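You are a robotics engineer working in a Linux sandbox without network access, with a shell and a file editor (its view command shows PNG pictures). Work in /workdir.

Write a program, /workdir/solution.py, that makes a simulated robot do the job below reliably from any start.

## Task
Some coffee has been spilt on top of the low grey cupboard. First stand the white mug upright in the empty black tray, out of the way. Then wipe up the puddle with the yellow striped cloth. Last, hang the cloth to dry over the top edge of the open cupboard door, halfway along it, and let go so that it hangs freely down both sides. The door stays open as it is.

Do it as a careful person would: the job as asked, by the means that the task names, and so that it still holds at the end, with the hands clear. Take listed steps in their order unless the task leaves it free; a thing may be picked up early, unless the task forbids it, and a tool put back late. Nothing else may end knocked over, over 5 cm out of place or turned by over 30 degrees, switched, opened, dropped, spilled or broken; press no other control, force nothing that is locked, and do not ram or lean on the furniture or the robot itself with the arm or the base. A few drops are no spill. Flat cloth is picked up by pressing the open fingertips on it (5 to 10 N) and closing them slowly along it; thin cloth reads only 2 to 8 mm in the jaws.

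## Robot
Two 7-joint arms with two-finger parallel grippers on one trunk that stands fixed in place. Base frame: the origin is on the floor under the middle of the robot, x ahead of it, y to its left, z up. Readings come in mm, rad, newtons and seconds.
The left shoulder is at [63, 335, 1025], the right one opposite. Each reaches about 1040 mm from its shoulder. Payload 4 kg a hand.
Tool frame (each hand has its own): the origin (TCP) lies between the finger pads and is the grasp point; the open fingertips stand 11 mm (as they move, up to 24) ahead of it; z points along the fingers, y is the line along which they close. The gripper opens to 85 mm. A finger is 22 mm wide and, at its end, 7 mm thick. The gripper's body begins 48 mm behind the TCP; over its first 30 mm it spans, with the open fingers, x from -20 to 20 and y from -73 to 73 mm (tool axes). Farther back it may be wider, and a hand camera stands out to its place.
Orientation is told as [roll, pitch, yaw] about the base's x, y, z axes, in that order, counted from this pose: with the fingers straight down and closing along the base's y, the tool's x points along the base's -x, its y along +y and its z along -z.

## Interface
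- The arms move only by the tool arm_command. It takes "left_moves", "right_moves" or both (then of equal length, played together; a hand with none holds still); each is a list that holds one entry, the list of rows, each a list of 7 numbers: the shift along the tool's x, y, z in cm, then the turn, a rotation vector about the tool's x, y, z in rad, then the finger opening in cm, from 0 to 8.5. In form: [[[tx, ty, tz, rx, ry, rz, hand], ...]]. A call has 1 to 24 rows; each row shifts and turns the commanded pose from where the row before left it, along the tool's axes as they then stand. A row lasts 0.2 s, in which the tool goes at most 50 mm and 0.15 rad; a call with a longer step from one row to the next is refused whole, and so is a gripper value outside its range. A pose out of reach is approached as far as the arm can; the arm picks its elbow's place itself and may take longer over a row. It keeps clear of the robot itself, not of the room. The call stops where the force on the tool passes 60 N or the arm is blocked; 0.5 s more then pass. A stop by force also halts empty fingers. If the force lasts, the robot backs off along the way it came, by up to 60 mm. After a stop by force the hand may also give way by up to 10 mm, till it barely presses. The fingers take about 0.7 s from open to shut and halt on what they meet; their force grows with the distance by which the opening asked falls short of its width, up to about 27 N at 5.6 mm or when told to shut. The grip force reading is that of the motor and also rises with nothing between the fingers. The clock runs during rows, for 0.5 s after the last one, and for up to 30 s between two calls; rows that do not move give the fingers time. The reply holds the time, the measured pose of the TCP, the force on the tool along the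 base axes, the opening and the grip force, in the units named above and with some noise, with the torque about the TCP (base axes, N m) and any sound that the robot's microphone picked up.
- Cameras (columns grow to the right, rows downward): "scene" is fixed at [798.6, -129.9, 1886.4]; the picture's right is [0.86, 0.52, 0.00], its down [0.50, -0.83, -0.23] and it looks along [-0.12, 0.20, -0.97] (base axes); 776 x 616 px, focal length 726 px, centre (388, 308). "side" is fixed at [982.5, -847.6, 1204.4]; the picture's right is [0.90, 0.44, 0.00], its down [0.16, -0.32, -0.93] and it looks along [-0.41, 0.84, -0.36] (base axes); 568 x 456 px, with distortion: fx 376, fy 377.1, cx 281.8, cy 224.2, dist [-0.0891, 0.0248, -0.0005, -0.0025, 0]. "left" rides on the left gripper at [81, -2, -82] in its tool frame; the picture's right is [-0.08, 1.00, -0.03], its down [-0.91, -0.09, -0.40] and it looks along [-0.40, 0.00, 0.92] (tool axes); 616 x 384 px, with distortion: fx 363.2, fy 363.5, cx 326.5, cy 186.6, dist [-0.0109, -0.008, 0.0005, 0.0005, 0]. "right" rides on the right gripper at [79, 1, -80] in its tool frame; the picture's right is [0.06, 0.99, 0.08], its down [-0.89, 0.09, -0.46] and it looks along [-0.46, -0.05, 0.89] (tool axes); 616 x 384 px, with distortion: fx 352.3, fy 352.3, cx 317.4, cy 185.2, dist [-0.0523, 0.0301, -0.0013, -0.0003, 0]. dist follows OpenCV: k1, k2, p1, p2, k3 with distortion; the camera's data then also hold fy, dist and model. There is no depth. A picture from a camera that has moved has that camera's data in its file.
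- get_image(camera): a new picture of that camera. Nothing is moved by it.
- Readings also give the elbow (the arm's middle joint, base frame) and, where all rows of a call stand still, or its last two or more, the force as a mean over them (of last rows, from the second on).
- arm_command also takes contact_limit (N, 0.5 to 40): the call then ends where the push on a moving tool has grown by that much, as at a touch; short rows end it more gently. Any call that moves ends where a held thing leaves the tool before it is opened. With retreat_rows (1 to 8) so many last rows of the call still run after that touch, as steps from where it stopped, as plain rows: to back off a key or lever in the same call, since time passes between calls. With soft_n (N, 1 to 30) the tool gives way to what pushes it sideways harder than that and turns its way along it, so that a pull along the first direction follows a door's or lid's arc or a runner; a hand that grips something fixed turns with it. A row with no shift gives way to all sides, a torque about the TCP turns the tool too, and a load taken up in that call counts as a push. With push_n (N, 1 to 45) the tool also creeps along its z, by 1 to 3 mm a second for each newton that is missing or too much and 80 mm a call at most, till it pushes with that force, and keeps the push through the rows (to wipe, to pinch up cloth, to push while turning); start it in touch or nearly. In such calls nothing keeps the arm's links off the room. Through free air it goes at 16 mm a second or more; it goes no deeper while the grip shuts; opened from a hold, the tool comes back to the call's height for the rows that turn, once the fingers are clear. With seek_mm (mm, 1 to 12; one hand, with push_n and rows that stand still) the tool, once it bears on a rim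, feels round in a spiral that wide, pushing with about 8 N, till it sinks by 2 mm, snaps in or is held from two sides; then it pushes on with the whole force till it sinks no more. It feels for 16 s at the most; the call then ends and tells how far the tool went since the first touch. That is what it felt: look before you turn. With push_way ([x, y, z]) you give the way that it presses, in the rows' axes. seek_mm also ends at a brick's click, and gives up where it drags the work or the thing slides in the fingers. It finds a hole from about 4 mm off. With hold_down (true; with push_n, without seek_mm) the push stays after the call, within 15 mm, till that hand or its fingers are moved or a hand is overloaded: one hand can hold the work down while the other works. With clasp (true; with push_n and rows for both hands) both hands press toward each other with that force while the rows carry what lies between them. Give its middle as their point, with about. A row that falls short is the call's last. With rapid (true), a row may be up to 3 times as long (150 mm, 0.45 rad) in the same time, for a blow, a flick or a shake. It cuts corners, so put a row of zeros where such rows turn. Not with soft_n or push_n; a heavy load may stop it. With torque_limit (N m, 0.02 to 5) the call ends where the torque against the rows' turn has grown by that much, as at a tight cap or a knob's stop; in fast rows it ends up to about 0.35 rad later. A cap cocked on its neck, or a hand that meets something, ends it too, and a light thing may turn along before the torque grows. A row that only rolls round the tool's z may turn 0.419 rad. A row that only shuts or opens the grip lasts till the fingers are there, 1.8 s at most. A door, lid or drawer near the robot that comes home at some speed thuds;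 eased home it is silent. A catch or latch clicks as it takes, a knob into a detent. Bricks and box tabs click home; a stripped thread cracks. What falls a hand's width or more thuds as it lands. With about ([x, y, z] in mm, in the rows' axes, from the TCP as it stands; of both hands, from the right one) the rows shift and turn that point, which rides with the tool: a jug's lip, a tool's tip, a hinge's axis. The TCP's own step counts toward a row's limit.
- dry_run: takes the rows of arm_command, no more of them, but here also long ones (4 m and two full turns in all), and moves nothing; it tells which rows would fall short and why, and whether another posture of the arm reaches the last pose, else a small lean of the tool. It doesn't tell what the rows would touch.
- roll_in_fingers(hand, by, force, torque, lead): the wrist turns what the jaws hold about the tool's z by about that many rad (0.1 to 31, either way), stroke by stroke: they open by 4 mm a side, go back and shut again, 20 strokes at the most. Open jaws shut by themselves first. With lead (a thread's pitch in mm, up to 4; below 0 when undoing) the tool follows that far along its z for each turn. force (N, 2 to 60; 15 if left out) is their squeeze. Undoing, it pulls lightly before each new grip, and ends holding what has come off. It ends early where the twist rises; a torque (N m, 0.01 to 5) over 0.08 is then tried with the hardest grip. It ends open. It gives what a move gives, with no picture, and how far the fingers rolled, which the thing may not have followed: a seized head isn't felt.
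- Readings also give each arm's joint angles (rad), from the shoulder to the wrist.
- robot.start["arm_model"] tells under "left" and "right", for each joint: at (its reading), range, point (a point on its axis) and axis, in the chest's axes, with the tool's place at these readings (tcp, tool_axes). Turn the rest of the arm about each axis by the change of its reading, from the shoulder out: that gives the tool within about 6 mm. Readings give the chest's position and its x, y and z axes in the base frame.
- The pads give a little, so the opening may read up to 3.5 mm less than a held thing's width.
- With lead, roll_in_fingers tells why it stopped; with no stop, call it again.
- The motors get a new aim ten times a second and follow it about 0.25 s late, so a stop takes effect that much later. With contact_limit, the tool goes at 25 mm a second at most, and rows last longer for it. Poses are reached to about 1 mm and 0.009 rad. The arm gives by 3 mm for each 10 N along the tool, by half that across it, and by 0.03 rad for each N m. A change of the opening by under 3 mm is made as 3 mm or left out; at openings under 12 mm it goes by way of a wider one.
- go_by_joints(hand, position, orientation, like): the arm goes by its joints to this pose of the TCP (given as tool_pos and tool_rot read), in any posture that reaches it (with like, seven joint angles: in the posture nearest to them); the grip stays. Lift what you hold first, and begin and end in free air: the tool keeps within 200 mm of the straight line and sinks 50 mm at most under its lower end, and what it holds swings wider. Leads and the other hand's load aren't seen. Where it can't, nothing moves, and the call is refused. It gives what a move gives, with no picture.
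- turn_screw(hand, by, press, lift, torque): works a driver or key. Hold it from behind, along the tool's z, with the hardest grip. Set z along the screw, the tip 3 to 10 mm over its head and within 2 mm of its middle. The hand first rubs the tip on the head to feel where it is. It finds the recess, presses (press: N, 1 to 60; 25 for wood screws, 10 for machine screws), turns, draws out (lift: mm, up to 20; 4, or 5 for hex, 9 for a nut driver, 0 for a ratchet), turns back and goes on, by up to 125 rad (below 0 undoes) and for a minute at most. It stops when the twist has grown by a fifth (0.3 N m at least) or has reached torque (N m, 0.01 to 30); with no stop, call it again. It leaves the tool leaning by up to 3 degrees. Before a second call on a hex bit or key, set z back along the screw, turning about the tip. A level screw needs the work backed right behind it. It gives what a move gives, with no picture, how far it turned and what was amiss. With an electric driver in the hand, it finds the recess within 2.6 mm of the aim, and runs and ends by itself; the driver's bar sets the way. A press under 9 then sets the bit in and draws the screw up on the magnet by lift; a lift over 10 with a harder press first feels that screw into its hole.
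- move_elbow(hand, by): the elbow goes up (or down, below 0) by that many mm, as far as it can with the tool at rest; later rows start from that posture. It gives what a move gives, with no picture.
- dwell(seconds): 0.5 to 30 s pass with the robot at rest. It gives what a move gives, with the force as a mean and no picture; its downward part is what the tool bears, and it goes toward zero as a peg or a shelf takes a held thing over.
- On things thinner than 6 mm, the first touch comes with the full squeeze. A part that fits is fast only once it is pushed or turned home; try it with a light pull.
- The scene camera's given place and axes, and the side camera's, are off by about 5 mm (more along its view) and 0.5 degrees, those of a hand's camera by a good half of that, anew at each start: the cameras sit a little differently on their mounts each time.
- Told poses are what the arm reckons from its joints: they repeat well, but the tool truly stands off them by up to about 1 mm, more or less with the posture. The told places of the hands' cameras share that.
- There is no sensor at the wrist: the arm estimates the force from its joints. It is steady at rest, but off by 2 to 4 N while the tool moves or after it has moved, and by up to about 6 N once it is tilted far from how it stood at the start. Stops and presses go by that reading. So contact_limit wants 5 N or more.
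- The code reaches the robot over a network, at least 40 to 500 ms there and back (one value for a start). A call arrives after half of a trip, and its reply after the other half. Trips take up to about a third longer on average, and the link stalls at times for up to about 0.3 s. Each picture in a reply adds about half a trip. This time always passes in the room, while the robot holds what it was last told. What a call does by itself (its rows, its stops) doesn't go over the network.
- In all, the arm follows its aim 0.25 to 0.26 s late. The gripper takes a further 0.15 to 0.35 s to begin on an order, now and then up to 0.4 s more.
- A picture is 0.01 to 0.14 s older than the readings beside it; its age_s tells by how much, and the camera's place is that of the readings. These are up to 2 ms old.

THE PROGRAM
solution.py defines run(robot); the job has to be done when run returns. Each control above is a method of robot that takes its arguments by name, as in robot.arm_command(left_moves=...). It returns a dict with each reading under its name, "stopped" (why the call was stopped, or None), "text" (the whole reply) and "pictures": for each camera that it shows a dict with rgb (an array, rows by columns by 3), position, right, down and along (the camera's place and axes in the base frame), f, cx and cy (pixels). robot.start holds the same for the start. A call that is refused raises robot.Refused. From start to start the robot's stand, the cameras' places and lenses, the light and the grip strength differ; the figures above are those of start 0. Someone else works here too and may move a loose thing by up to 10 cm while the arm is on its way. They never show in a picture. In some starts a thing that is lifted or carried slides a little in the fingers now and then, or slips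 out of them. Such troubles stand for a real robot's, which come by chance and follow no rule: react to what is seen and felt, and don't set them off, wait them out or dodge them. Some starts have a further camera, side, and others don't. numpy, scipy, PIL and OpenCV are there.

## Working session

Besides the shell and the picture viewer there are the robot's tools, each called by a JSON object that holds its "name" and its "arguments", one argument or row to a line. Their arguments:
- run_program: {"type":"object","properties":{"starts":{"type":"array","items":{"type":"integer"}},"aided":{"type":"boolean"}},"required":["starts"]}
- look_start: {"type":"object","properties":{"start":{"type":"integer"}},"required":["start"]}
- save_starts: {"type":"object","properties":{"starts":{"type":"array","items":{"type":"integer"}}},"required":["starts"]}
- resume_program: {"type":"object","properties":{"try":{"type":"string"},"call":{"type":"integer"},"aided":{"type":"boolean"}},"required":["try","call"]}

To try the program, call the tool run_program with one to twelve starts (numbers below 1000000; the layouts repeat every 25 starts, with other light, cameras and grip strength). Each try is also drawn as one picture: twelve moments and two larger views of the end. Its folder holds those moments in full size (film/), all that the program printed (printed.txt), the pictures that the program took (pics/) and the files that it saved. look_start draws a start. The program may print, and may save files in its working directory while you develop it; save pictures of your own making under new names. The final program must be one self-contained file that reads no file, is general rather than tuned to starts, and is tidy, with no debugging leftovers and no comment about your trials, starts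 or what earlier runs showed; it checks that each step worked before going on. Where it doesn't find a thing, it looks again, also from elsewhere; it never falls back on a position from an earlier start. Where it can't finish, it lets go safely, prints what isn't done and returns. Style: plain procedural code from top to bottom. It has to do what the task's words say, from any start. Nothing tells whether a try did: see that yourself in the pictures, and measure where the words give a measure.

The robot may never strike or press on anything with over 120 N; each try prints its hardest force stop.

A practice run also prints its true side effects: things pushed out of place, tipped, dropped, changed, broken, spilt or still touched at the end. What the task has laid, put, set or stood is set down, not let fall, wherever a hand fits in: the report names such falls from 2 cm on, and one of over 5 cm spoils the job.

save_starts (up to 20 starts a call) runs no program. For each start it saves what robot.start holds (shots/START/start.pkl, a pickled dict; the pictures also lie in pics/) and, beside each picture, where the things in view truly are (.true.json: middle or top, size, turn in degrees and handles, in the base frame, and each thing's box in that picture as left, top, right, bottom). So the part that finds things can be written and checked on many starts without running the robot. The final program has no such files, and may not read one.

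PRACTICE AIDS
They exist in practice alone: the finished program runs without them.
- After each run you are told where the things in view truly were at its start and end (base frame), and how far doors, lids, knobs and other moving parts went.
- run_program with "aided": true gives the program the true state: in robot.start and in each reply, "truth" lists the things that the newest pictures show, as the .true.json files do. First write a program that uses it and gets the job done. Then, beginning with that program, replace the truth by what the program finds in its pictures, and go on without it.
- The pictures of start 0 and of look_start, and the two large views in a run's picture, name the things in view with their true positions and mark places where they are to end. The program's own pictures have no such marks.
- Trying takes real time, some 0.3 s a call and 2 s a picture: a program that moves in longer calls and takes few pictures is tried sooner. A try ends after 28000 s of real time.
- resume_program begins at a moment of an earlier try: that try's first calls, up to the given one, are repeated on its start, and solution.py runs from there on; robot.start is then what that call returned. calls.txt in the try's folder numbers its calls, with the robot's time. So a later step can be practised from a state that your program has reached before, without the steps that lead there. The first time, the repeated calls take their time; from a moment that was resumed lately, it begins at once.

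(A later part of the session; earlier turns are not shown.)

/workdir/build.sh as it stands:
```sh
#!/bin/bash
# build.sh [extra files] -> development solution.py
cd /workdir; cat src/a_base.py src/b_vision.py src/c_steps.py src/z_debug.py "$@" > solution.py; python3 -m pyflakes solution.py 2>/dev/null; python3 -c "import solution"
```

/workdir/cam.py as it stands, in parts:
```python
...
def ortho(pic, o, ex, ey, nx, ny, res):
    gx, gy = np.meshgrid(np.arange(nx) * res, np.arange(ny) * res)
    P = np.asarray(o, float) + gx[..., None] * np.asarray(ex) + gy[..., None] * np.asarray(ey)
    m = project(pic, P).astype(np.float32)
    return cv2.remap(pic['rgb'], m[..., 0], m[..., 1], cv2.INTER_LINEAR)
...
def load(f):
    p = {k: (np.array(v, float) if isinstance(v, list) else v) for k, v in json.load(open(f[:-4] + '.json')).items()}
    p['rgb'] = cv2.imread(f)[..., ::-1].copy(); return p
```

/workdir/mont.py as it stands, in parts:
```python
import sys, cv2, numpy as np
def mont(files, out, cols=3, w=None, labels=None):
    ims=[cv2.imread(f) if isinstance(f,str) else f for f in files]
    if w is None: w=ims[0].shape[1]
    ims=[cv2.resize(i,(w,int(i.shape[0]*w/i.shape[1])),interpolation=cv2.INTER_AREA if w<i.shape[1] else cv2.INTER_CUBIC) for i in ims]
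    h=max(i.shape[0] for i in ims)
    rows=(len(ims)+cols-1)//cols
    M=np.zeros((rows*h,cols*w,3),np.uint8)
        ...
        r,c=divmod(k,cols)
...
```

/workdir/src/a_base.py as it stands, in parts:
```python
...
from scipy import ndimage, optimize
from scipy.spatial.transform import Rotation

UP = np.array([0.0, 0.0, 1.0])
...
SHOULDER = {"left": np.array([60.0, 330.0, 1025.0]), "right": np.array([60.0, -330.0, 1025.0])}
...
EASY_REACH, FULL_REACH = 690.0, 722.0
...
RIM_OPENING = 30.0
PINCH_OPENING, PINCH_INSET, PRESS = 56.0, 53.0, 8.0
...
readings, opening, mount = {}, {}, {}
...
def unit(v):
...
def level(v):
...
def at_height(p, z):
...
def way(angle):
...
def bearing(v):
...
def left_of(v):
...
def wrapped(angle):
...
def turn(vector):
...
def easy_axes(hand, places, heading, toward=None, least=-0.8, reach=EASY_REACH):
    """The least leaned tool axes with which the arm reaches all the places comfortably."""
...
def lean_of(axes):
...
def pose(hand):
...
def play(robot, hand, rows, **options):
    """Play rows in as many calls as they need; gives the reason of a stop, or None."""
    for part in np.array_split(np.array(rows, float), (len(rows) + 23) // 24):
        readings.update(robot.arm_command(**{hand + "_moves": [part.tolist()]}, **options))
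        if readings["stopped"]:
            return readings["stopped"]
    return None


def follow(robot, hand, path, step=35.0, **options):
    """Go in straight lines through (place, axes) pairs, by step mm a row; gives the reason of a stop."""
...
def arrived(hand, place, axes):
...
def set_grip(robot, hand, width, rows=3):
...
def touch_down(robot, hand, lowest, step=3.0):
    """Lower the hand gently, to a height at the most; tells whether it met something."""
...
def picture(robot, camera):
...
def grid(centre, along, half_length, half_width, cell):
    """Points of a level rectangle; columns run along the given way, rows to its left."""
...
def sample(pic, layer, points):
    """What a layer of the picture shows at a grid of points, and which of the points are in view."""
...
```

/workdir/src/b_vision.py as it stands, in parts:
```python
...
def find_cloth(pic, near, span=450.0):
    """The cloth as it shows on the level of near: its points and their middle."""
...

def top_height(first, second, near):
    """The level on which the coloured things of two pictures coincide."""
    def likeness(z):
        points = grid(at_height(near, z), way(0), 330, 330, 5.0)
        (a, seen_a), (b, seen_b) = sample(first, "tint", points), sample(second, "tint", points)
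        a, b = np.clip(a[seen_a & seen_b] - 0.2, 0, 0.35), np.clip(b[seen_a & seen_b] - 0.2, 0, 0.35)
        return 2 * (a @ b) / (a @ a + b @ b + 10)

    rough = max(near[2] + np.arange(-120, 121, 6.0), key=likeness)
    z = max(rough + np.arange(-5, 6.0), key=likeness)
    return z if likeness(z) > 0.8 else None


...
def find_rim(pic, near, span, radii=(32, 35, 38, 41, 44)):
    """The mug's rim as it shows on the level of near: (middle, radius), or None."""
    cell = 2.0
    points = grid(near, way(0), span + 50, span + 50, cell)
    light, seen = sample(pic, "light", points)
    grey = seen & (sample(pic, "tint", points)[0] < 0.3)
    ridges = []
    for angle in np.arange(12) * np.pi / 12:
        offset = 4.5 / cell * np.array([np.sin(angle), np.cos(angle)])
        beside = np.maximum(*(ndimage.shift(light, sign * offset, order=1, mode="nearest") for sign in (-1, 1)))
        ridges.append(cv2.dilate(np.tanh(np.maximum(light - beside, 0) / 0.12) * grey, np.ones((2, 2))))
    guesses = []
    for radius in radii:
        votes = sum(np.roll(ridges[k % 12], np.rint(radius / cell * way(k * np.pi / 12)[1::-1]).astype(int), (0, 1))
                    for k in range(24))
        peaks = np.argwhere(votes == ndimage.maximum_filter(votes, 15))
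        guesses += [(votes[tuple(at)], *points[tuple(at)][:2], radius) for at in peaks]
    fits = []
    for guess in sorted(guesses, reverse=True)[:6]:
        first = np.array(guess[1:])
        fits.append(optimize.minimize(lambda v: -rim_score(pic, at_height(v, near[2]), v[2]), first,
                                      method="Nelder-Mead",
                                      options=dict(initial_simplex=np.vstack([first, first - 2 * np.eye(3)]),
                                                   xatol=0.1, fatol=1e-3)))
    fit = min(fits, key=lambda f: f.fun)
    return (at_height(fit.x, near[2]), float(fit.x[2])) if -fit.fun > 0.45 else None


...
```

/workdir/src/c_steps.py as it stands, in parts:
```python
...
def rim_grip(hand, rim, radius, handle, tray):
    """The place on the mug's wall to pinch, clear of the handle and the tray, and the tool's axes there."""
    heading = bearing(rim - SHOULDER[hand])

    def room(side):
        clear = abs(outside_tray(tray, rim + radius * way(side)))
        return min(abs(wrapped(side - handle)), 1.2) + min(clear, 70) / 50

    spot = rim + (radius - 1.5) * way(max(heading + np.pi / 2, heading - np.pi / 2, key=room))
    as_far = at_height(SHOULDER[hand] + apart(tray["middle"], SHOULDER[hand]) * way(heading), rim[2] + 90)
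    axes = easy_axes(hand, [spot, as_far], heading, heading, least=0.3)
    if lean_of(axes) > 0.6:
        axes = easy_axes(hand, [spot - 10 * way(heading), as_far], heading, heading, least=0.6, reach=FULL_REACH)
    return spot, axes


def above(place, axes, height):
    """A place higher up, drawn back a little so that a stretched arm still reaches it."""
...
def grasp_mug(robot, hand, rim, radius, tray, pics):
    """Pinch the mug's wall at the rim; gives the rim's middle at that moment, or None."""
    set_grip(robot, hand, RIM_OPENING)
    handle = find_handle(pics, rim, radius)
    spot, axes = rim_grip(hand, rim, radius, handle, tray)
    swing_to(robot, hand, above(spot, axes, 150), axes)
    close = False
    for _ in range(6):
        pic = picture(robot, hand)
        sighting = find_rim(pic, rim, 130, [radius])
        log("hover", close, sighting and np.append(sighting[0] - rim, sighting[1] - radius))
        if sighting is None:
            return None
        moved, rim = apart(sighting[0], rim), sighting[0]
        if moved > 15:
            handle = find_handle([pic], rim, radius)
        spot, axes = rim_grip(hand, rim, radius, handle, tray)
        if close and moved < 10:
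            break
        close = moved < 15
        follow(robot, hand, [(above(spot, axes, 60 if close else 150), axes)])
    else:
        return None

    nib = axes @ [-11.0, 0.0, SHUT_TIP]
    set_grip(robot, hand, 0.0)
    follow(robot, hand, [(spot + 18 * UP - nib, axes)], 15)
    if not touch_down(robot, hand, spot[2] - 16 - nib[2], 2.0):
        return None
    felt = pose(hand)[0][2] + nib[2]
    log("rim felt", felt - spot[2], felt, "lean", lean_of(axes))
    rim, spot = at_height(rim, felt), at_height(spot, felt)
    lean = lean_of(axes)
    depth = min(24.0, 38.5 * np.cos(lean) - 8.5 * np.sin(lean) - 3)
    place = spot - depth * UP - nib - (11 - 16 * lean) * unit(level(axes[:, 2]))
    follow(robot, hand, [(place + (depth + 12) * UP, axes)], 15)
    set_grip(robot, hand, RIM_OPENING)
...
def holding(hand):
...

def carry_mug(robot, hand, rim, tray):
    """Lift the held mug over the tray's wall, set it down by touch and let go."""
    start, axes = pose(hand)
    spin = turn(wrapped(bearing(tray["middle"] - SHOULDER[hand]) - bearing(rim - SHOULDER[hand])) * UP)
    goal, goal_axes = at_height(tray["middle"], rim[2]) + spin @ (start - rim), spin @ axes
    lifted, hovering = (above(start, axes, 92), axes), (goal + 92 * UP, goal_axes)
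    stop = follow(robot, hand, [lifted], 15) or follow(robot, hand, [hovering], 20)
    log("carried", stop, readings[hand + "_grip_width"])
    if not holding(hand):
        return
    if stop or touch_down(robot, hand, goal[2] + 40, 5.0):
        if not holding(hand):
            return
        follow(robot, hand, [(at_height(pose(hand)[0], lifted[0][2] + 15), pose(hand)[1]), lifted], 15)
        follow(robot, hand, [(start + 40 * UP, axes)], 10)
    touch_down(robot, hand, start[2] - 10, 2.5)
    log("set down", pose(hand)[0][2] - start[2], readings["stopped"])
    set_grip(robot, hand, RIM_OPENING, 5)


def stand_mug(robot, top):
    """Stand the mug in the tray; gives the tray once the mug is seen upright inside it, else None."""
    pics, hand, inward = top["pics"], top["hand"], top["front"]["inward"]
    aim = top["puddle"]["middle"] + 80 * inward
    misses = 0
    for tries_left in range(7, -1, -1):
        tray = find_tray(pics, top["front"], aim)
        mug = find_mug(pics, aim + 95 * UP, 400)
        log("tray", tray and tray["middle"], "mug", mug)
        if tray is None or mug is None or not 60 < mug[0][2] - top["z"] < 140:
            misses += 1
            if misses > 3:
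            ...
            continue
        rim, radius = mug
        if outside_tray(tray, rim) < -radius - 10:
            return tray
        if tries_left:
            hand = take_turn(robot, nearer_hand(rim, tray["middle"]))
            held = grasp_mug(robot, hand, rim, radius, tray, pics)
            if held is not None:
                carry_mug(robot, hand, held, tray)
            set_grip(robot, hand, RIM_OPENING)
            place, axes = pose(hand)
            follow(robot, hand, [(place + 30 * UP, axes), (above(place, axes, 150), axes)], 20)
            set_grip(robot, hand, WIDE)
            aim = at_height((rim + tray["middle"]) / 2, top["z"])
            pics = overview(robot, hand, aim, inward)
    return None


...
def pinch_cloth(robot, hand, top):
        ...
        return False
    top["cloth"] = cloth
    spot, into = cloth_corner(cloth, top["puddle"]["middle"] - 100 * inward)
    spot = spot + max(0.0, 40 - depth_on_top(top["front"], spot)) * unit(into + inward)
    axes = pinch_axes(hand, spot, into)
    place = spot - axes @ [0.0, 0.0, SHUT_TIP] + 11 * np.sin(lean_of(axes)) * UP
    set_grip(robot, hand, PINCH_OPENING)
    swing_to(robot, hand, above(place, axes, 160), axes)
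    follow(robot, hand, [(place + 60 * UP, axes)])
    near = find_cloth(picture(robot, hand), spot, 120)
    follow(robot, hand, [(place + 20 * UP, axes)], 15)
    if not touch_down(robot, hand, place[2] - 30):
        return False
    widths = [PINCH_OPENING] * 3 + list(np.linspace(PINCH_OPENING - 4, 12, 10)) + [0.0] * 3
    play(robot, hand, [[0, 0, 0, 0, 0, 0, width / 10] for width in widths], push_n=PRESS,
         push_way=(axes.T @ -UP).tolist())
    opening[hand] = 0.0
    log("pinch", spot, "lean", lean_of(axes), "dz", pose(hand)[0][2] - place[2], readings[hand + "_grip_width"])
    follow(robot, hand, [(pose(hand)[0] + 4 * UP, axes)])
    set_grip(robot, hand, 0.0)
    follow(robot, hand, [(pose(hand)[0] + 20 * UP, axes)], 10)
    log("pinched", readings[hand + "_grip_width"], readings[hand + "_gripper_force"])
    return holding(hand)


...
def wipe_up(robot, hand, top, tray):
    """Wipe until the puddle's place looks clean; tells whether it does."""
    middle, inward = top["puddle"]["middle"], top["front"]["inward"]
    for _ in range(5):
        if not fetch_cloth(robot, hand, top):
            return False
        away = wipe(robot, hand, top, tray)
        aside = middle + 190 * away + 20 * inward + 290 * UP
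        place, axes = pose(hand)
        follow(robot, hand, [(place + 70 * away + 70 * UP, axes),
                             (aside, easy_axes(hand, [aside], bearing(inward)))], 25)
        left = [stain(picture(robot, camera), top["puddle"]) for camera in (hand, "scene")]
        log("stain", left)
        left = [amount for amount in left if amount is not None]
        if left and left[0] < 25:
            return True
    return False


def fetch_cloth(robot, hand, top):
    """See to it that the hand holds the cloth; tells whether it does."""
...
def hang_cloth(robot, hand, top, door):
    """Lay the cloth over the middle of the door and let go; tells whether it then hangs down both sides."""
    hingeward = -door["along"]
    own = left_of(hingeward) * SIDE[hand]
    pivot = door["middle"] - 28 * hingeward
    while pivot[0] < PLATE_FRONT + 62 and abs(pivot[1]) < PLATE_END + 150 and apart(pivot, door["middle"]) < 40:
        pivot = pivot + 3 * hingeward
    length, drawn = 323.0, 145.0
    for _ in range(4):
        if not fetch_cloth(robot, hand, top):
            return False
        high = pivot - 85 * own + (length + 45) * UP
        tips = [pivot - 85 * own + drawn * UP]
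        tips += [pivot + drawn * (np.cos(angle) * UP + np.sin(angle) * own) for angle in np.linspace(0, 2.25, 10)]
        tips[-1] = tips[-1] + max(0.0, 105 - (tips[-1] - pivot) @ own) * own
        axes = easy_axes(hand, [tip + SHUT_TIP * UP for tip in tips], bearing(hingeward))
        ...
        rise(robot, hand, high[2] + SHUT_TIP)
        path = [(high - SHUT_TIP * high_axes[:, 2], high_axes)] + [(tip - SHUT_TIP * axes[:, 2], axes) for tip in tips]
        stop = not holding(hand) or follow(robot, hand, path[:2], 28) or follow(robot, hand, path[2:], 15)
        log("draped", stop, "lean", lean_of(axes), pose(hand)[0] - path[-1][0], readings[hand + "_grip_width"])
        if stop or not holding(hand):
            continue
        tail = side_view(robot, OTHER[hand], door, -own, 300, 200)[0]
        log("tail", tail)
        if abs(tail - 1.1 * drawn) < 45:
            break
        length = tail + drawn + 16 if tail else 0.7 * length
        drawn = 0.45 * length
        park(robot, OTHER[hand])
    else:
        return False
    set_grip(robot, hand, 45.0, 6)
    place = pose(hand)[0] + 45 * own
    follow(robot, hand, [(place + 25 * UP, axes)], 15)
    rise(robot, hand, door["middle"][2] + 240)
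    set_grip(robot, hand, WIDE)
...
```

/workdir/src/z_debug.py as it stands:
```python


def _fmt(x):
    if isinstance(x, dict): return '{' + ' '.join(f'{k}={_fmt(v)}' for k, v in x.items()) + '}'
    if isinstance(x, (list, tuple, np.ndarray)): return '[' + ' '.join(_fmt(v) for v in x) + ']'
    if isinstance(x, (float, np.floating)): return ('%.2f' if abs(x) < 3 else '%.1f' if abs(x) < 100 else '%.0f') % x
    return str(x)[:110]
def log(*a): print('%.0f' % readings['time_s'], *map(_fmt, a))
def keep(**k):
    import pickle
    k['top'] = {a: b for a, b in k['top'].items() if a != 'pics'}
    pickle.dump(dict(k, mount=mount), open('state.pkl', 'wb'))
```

View /workdir/tmp/m.png

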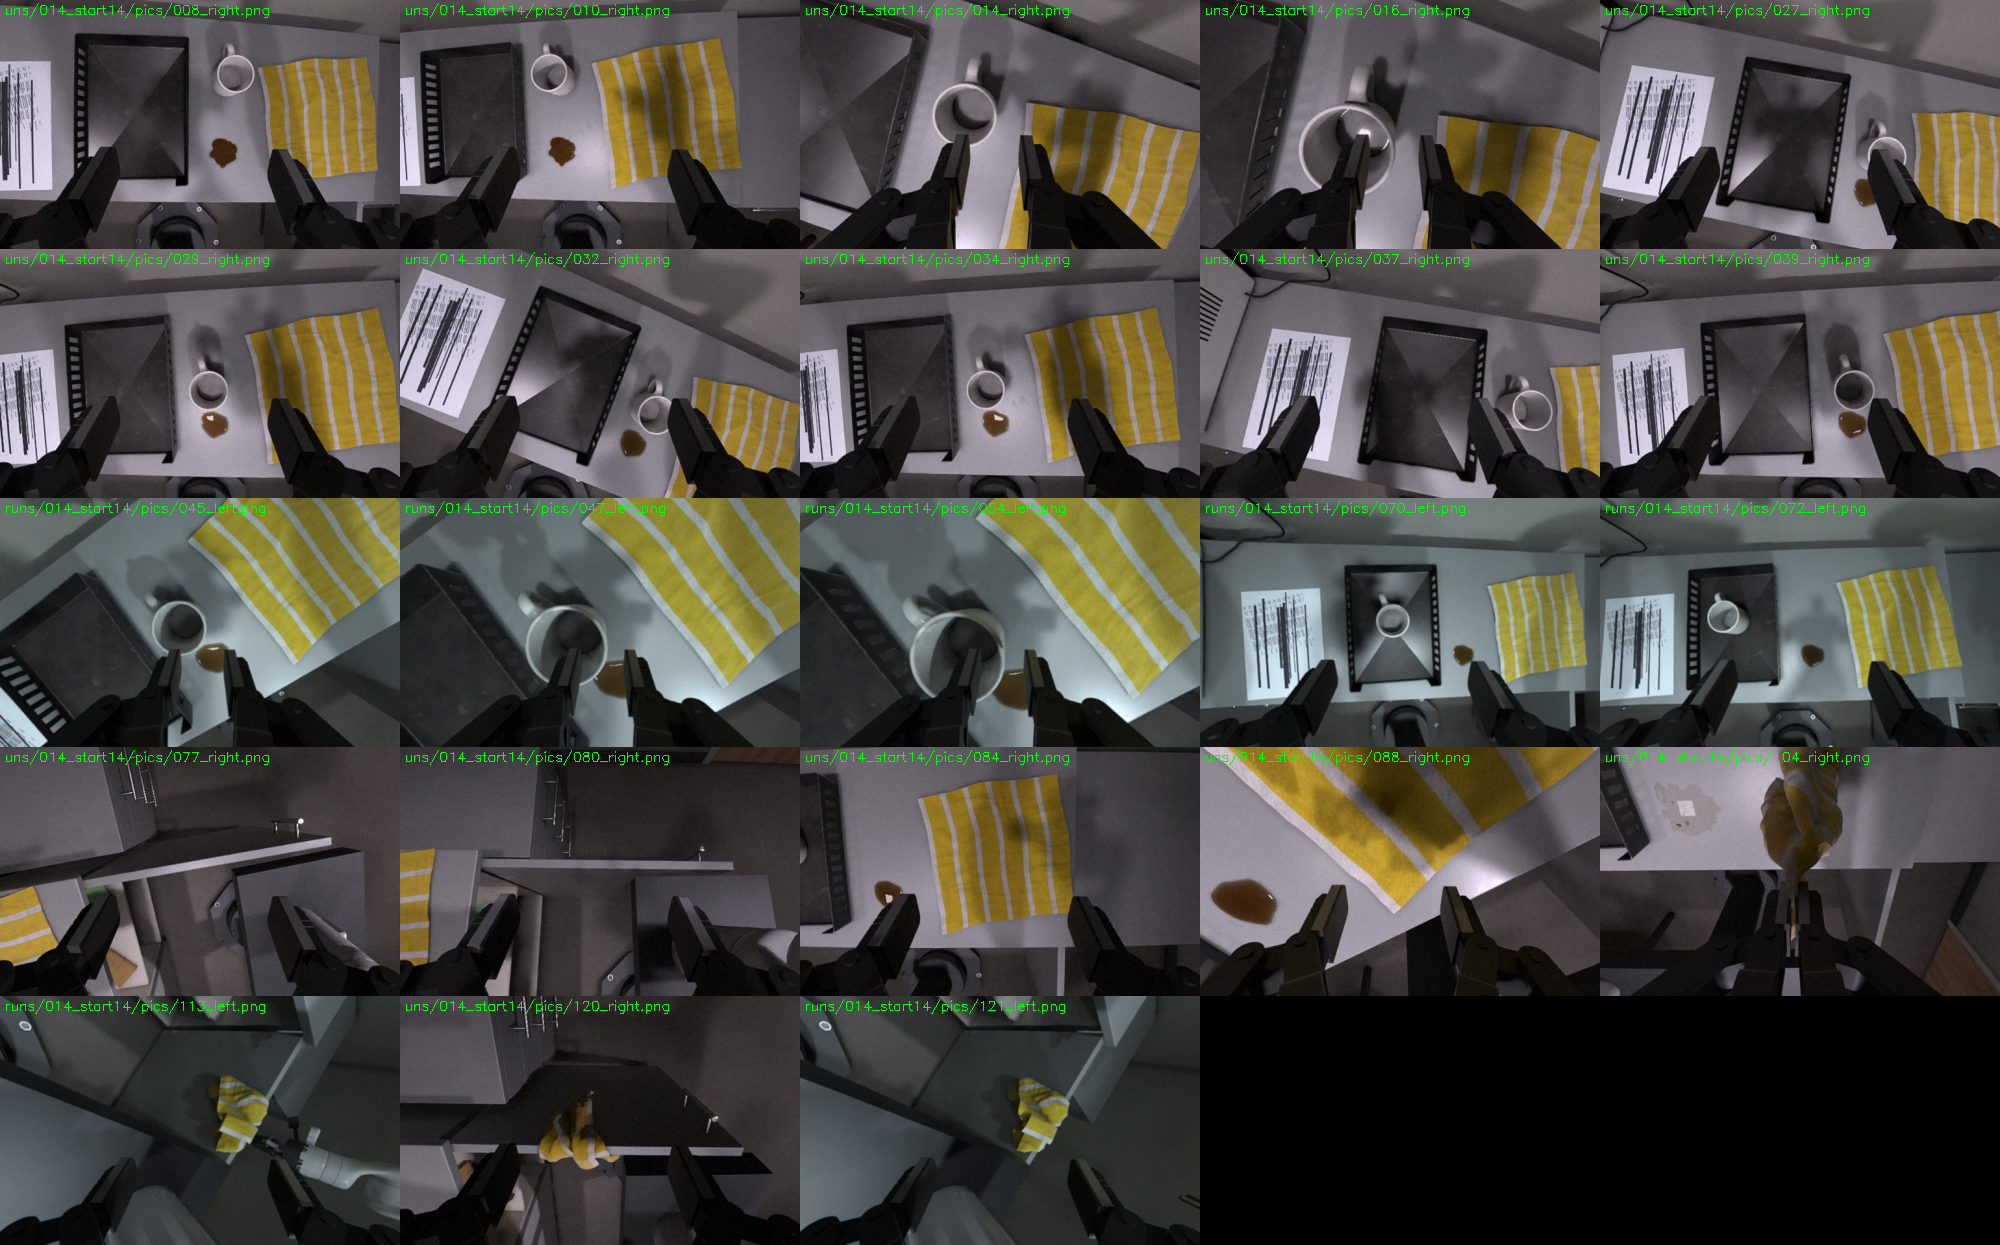

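View /workdir/runs/014_start14/film.png

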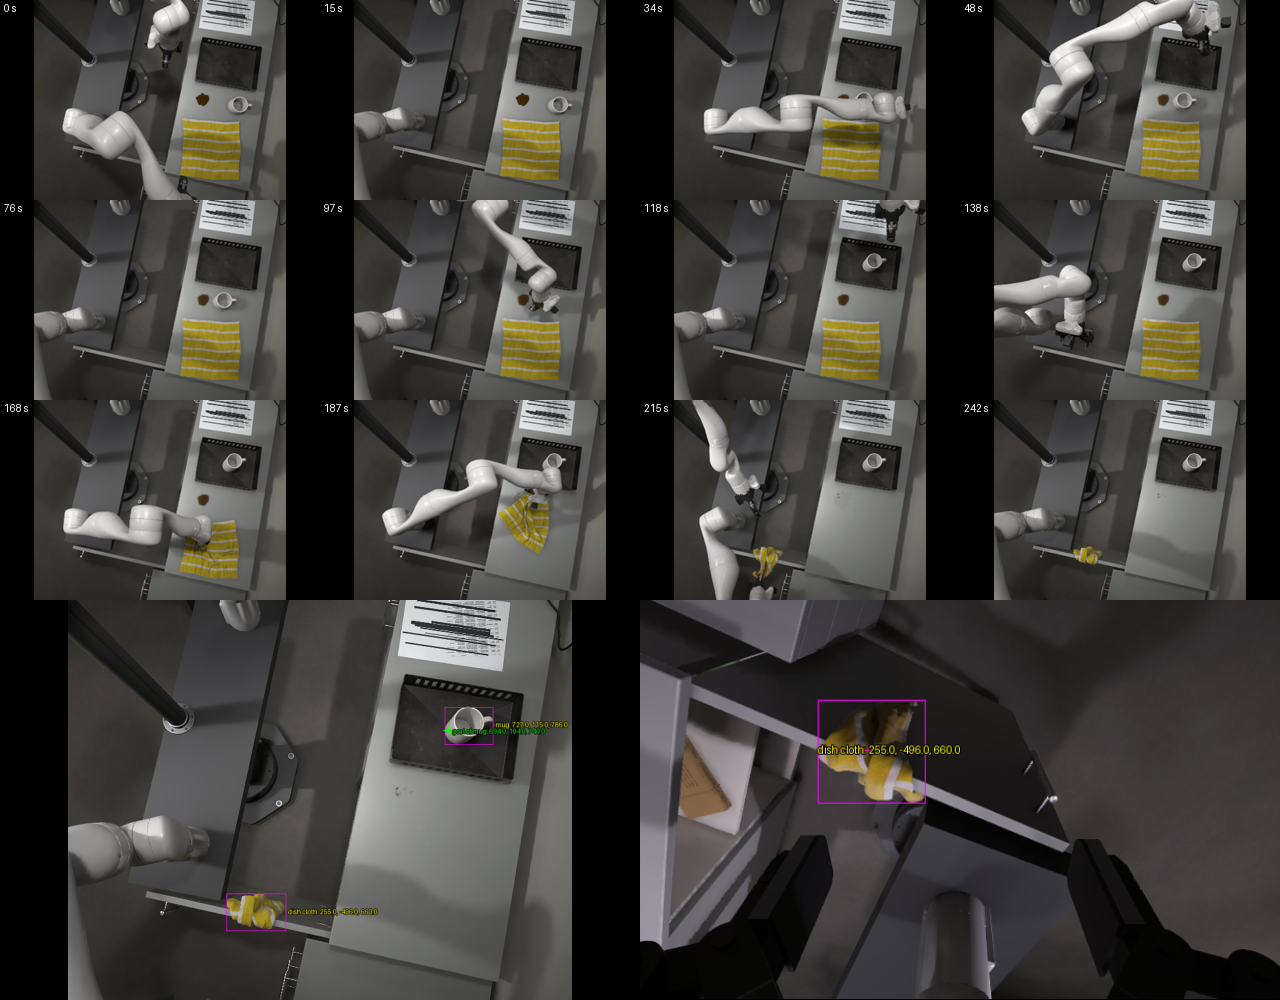

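```bash
cd /workdir && cat > res.py <<'E'
from dev import *
import pickle,re
ims=[];labs=[]
for d in sys.argv[1:]:
    st=pickle.load(open(f'runs/{d}/state.pkl','rb')); pud=st['top']['puddle']; n=st['top']['front']['inward']
    fs=sorted(glob.glob(f'runs/{d}/pics/*.png'))
    use=[fs[i-1:i+1] for i,f in enumerate(fs) if f.endswith('scene.png') and fs[i-1].endswith(st['hand']+'.png') and int(f.split('/')[-1][:3])==int(fs[i-1].split('/')[-1][:3])+1]
    for f in sum(use,[]):
        p=cam.load(f); e=-left_of(n)
        im=cam.ortho(p,pud['middle']-100*e+100*n,e,-n,300,300,200/300)[...,::-1].astype(float)
        im=np.clip(im*150/np.median(im.reshape(-1,3),axis=0),0,255).astype(np.uint8)
        cv2.circle(im,(150,150),int(pud['radius']*1.5),(255,0,0),1)
        ims.append(im); labs.append(d+' '+f.split('/')[-1])
mont(ims,'tmp/m.png',6,300,labs)
E
python3 res.py 014_start2 014_start14; grep -n "" runs/014_start0/calls.txt | head -0; ls runs/014_start0/film | head -30
```

```text
00_0s.png
01_23s.png
02_43s.png
03_69s.png
04_91s.png
05_116s.png
06_142s.png
07_179s.png
08_213s.png
09_271s.png
10_318s.png
11_383s.png
```

View /workdir/tmp/m.png

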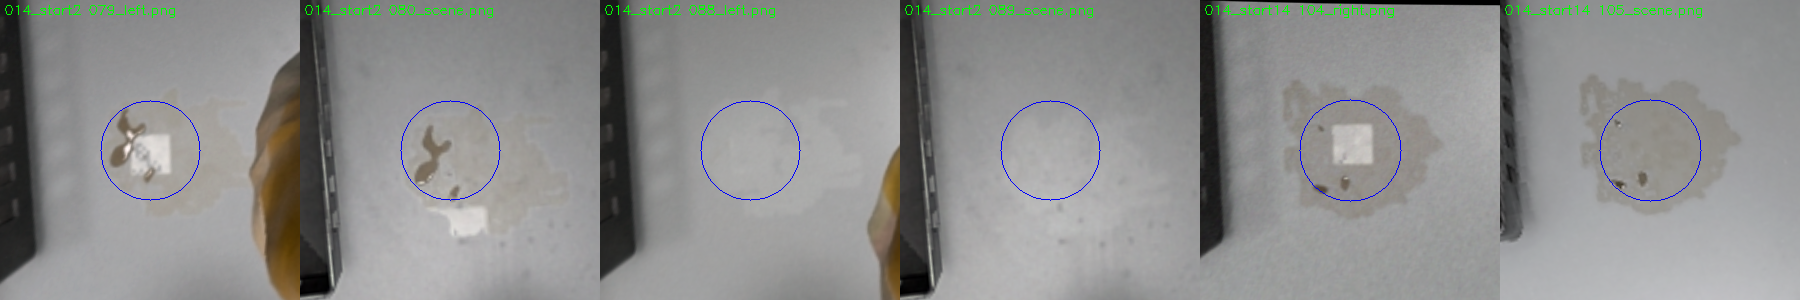

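```bash
cd /workdir && cat > tmp/x.py <<'E'


def run(robot):
    readings.update(robot.start); hand='left'; opening[hand]=0.0
    start, axes = pose(hand)
    log(start, readings['left_joint angles'], np.linalg.norm(start-310*axes[:,2]-SHOULDER[hand]))
    g=above(start, axes, 92)
    print(robot.dry_run(left_moves=[[[*map(float,axes.T@(g-start)/10),0,0,0,0]]])['text'][:600])
    follow(robot, hand, [(g, axes)], 15)
    print(readings['text'][:900])
    log(pose(hand)[0]-g, Rotation.from_matrix(pose(hand)[1]@axes.T).as_rotvec())
    for c in ('side','scene','left'): picture(robot,c)
    follow(robot, hand, [(g, axes)], 15)
    log(readings['stopped'],pose(hand)[0]-g, readings['left_joint angles'])
E
./build.sh tmp/x.py
```

```text
(no output)
```

{"name": "resume_program", "arguments": {
  "try": "014_start0",
  "call": 20
}}

```text
start 0: the program ran to its end; ended at 58 s after 6 calls; force stops 0; side effects: mug is still touched; picture: runs/015_start0/film.png
truly, at the start (base frame, mm): mug middle [1006.0, 141.0, 776.0], turned 12.0 degrees; tray top [885.0, 358.0, 731.0], turned -87.0 degrees; dish cloth middle [897.0, -103.0, 727.0], its own corners [[714.0, 22.0, 728.0], [771.0, -275.0, 728.0], [1071.0, -224.0, 728.0], [1013.0, 73.0, 728.0]], 100% lying open; letter tray middle [885.0, 358.0, 757.0], turned -87.0 degrees
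truly, at the end (base frame, mm): mug middle [968.0, 146.0, 777.0], turned 17.0 degrees; tray top [885.0, 358.0, 731.0], turned -87.0 degrees; dish cloth middle [897.0, -103.0, 727.0], its own corners [[714.0, 22.0, 728.0], [771.0, -275.0, 728.0], [1071.0, -224.0, 728.0], [1013.0, 73.0, 728.0]], 100% lying open; letter tray middle [885.0, 358.0, 757.0], turned -87.0 degrees; bundle of envelopes middle [832.0, 90.0, 415.0], turned -107.0 degrees; bundle of envelopes middle [832.0, 90.0, 402.0], turned -107.0 degrees
52 [970 99.5 831] [0.25 1.37 -0.05 0.38 0.12 0.61 -0.10] 722
every row is in reach
time_s: 54.5
left_tool_pos: [940.5, 106.8, 835.4]
left_tool_rot: [0.005, 0.679, 2.932]
left_contact_force: [-5.2, -1.3, -0.2]
left_moment: [0.07, -0.51, 0.17]
left_grip_width: 7.6
left_gripper_force: 26.6
left_joint angles: [0.244, 1.302, -0.058, 0.464, 0.106, 0.696, -0.086]
left_elbow: [455.0, 237.1, 1137.0]
right_tool_pos: [199.1, -640.5, 1024.9]
right_tool_rot: [0.004, 0.001, 1.993]
right_contact_force: [1.0, 0.1, 0.2]
right_moment: [0.15, 0.13, 0.1]
right_grip_width: 85.2
right_gripper_force: 0.1
right_joint angles: [-1.038, 0.105, 0.126, 1.82, -0.01, 1.216, 0.019]
right_elbow: [77.9, -371.2, 1443.0]
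left joints allow a turn about the tool's z of: [3.316, -3.142]
chest position: [0.0, -0.0, 1024.9]
chest axes: [[1.0, 0.0, -0.0002], [0.0, 1.0, 0.0], [0.0002, 0.0, 1.0]]
stops so far: 1
stopped in row 7 (left hand): the arm was blocked; the commanded pose is now the measured one
54 [-13.5 3.9 -88.0] [0.02 0.10 -0.00]
58 stopped in row 6 (left hand): the arm was blocked; the commanded pose is now the measured one [-14.1 2.74 -88.0] [0.25 1.30 -0.04 0.47 0.11 0.69 -0.09]
```

```bash
cd /workdir && python3 mont.py tmp/m.png 3 660 $(ls runs/015_start0/pics/*.png | grep -v /000_ | tail -3)
```

```text
(no output)
```

View /workdir/tmp/m.png

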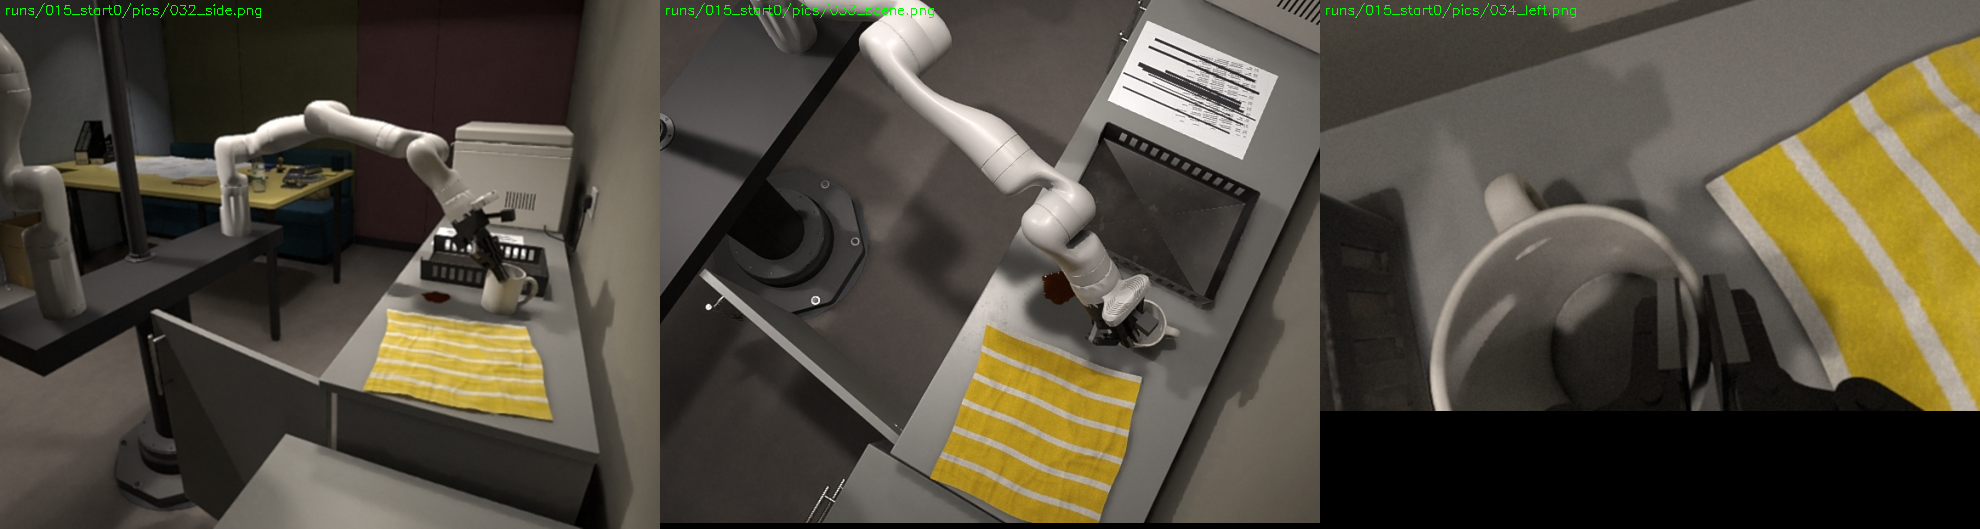

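```bash
cd /workdir && cat > tmp/x.py <<'E'


def run(robot):
    readings.update(robot.start); hand='left'; opening[hand]=0.0
    start, axes = pose(hand)
    back=-unit(level(start-SHOULDER[hand]))
    for d in (0,20,40,60,80,100,120):
        g=start+d*back+25*UP
        stop=follow(robot, hand, [(g, axes)], 8)
        a=pose(hand)[0]-g
        readings.update(robot.dwell(seconds=1.0))
        log(d, bool(stop), a, pose(hand)[0]-g, readings['left_contact_force'], readings['left_joint angles'], readings['left_gripper_force'])
E
./build.sh tmp/x.py
```

```text
(no output)
```

{"name": "resume_program", "arguments": {
  "try": "014_start0",
  "call": 20
}}

```text
start 0: the program ran to its end; ended at 74 s after 14 calls; force stops 0; side effects: mug is still touched; picture: runs/016_start0/film.png
truly, at the start (base frame, mm): mug middle [1006.0, 141.0, 776.0], turned 12.0 degrees; tray top [885.0, 358.0, 731.0], turned -87.0 degrees; dish cloth middle [897.0, -103.0, 727.0], its own corners [[714.0, 22.0, 728.0], [771.0, -275.0, 728.0], [1071.0, -224.0, 728.0], [1013.0, 73.0, 728.0]], 100% lying open; letter tray middle [885.0, 358.0, 757.0], turned -87.0 degrees
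truly, at the end (base frame, mm): mug middle [887.0, 168.0, 801.0], turned 17.0 degrees; tray top [885.0, 358.0, 731.0], turned -87.0 degrees; dish cloth middle [897.0, -103.0, 727.0], its own corners [[714.0, 22.0, 728.0], [771.0, -275.0, 728.0], [1071.0, -224.0, 728.0], [1013.0, 73.0, 728.0]], 100% lying open; letter tray middle [885.0, 358.0, 757.0], turned -87.0 degrees; bundle of envelopes middle [832.0, 90.0, 415.0], turned -107.0 degrees
55 0 False [-4.0 1.40 -23.7] [-3.9 1.40 -23.8] [-2.00 -2.10 -4.0] [0.25 1.37 -0.05 0.36 0.12 0.66 -0.09] 27.1
58 20 True [-3.7 1.79 -23.6] [-4.0 1.39 -23.8] [0.40 -1.50 -1.40] [0.25 1.27 -0.04 0.60 0.12 0.52 -0.13] 26.6
62 40 False [-2.83 0.38 -13.2] [-0.53 0.58 0.10] [-2.40 -1.50 -5.4] [0.25 1.17 -0.03 0.76 0.13 0.44 -0.13] 26.9
65 60 False [0.36 -0.44 0.10] [0.46 -0.14 -0.40] [-0.70 -0.10 -4.0] [0.25 1.11 -0.02 0.90 0.13 0.35 -0.15] 27.2
68 80 False [-0.05 -0.15 0.00] [-0.05 -0.05 -0.20] [1.90 -0.40 -3.9] [0.26 1.06 -0.01 1.02 0.14 0.28 -0.16] 27.0
71 100 False [-0.46 -0.16 -0.10] [-0.16 -0.16 -0.10] [1.40 -0.60 -4.1] [0.26 1.01 0.00 1.12 0.14 0.23 -0.17] 26.8
74 120 False [-0.28 0.33 1.10] [-0.08 0.03 0.50] [-0.90 -2.20 -5.0] [0.27 0.97 0.02 1.23 0.14 0.17 -0.18] 26.8
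```

```bash
cd /workdir
python3 - <<'E'
p='src/c_steps.py'; s=open(p).read()
def rep(a,b):
    global s
    assert s.count(a)==1,(s.count(a),a)
    s=s.replace(a,b)
rep('''    axes = easy_axes(hand, [spot, as_far], heading, heading, least=0.3)
    if lean_of(axes) > 0.6:
        axes = easy_axes(hand, [spot - 10 * way(heading), as_far], heading, heading, least=0.6, reach=FULL_REACH)
''','''    axes = easy_axes(hand, [spot, as_far], heading, heading, least=0.3, reach=EASY_REACH - 20)
    if lean_of(axes) > 0.75:
        axes = easy_axes(hand, [spot - 10 * way(heading), as_far], heading, heading, least=0.75, reach=FULL_REACH)
''')
a=s.index('def carry_mug'); b=s.index('def stand_mug')
s=s[:a]+'''def carry_mug(robot, hand, rim, tray, inward):
    """Lift the held mug over the tray's wall and lower it until it stands; if it gets caught, put it back."""
    start, axes = pose(hand)
    # A stretched arm is too weak for the mug, so the mug is drawn nearer until it comes off the top.
    for drawn in range(0, 121, 20):
        foot = start - drawn * inward
        follow(robot, hand, [(foot + 15 * UP, axes)], 8)
        if not holding(hand) or pose(hand)[0][2] > foot[2] + 12:
            break
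    lifted = above(foot, axes, 92), axes
    target = at_height(tray["middle"] - min(10 + drawn / 2, 60) * inward, rim[2])
    spin = turn(wrapped(bearing(target - SHOULDER[hand]) - bearing(rim - SHOULDER[hand])) * UP)
    hovering = target + spin @ (start - rim) + 92 * UP, spin @ axes
    caught = (not holding(hand) or follow(robot, hand, [lifted], 15) or not arrived(hand, *lifted)
              or follow(robot, hand, [hovering], 20) or touch_down(robot, hand, start[2] + 40, 5.0))
    log("carried", drawn, caught, readings[hand + "_grip_width"])
    if caught and holding(hand):
        follow(robot, hand, [(at_height(pose(hand)[0], lifted[0][2] + 15), pose(hand)[1]), lifted], 15)
        follow(robot, hand, [(foot + 40 * UP, axes)], 10)
    if holding(hand):
        touch_down(robot, hand, start[2] - 10, 2.5)
        log("set down", pose(hand)[0][2] - start[2])


'''+s[b:]
rep('carry_mug(robot, hand, held, tray)','carry_mug(robot, hand, held, tray, inward)')
rep('''            set_grip(robot, hand, RIM_OPENING)
            place, axes = pose(hand)''','''            set_grip(robot, hand, RIM_OPENING, 5)
            place, axes = pose(hand)''')
rep('''aim = top["puddle"]["middle"] + 80 * inward''','''aim = top["puddle"]["middle"] + 70 * inward''')
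rep('''            aim = at_height((rim + tray["middle"]) / 2, top["z"])
''','''            aim = aim + (((rim + tray["middle"]) / 2 - aim) @ left_of(inward)) * left_of(inward)
''')
rep('''    follow(robot, hand, [(place + 60 * UP, axes)])
    near = find_cloth(picture(robot, hand), spot, 120)
    follow(robot, hand, [(place + 20 * UP, axes)], 15)
    if not touch_down(robot, hand, place[2] - 30):
        return False
    widths = [PINCH_OPENING] * 3 + list(np.linspace(PINCH_OPENING - 4, 12, 10)) + [0.0] * 3
''','''    follow(robot, hand, [(place + 60 * UP, axes), (place + 20 * UP, axes)], 20)
    if not touch_down(robot, hand, place[2] - 30) or cloth_moved(picture(robot, hand), cloth, spot):
        return False
    widths = [PINCH_OPENING] * 3 + list(np.linspace(PINCH_OPENING - 4, 12, 10))
''')
rep('''    opening[hand] = 0.0
    log("pinch", spot, "lean", lean_of(axes), "dz", pose(hand)[0][2] - place[2], readings[hand + "_grip_width"])
    follow(robot, hand, [(pose(hand)[0] + 4 * UP, axes)])
    set_grip(robot, hand, 0.0)
    follow(robot, hand, [(pose(hand)[0] + 20 * UP, axes)], 10)
    log("pinched", readings[hand + "_grip_width"], readings[hand + "_gripper_force"])
''','''    set_grip(robot, hand, 0.0)
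    follow(robot, hand, [(pose(hand)[0] + 25 * UP, axes)], 10)
    log("pinched", "lean", lean_of(axes), "dz", pose(hand)[0][2] - place[2] - 25, readings[hand + "_grip_width"], readings[hand + "_gripper_force"])
''')
rep('''    for _ in range(5):
        if not fetch_cloth(robot, hand, top):
            return False
        away''','''    for wipes in range(1, 7):
        if not fetch_cloth(robot, hand, top):
            return False
        away''')
rep('if left and left[0] < 25:','if wipes > 1 and left and left[0] < 3 * wipes:')
rep('length, drawn = 323.0, 145.0','length, drawn = 323.0, 133.0')
rep('if abs(tail - 1.1 * drawn) < 45:','if abs(tail - 1.35 * drawn) < 50:')
rep('drawn = 0.45 * length','drawn = 0.41 * length')
rep('''        log("hover", close, sighting and np.append(sighting[0] - rim, sighting[1] - radius))
''','''        log("hover", sighting and np.append((sighting[0] - rim)[:2], sighting[1] - radius))
''')
open(p,'w').write(s)
p='src/b_vision.py'; s=open(p).read()
rep('''                                      method="Nelder-Mead",
''','''                                      method="Nelder-Mead", bounds=np.transpose([first - [9, 9, 3], first + [9, 9, 3]]),
''')
rep('''def top_height(''','''def cloth_moved(pic, cloth, near):
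    """Whether a close picture shows cloth where none lay before, or bare top where it did."""
    points = grid(near, way(0), 120, 120, 3.0)
    yellow, seen = sample(pic, "yellow", points)
    yellow = ndimage.binary_opening((yellow > 0.5) & seen)
    from_before = KDTree(cloth["points"]).query(points)[0]
    from_now = 3 * ndimage.distance_transform_edt(~yellow & seen)
    log("cloth moved?", np.sum(yellow & (from_before > 15)), np.sum((from_before < 3) & (from_now > 15)))
    return np.sum(yellow & (from_before > 15)) + np.sum((from_before < 3) & (from_now > 15)) > 25


def top_height(''')
open(p,'w').write(s)
p='src/a_base.py'; s=open(p).read()
rep('from scipy.spatial.transform','from scipy.spatial import KDTree\nfrom scipy.spatial.transform')
rep('''        if readings["stopped"]:
            return''','''        if readings["stopped"]:
            log("STOP", readings["stopped"]) if "as much as was asked" not in readings["stopped"] else 0
            return''')
open(p,'w').write(s)
E
cat >> src/z_debug.py <<'E'
def log(*a):
    with open('log.txt', 'a') as f: print('%.0f' % readings['time_s'], *map(_fmt, a), file=f)
E
./build.sh
```

```text
(no output)
```

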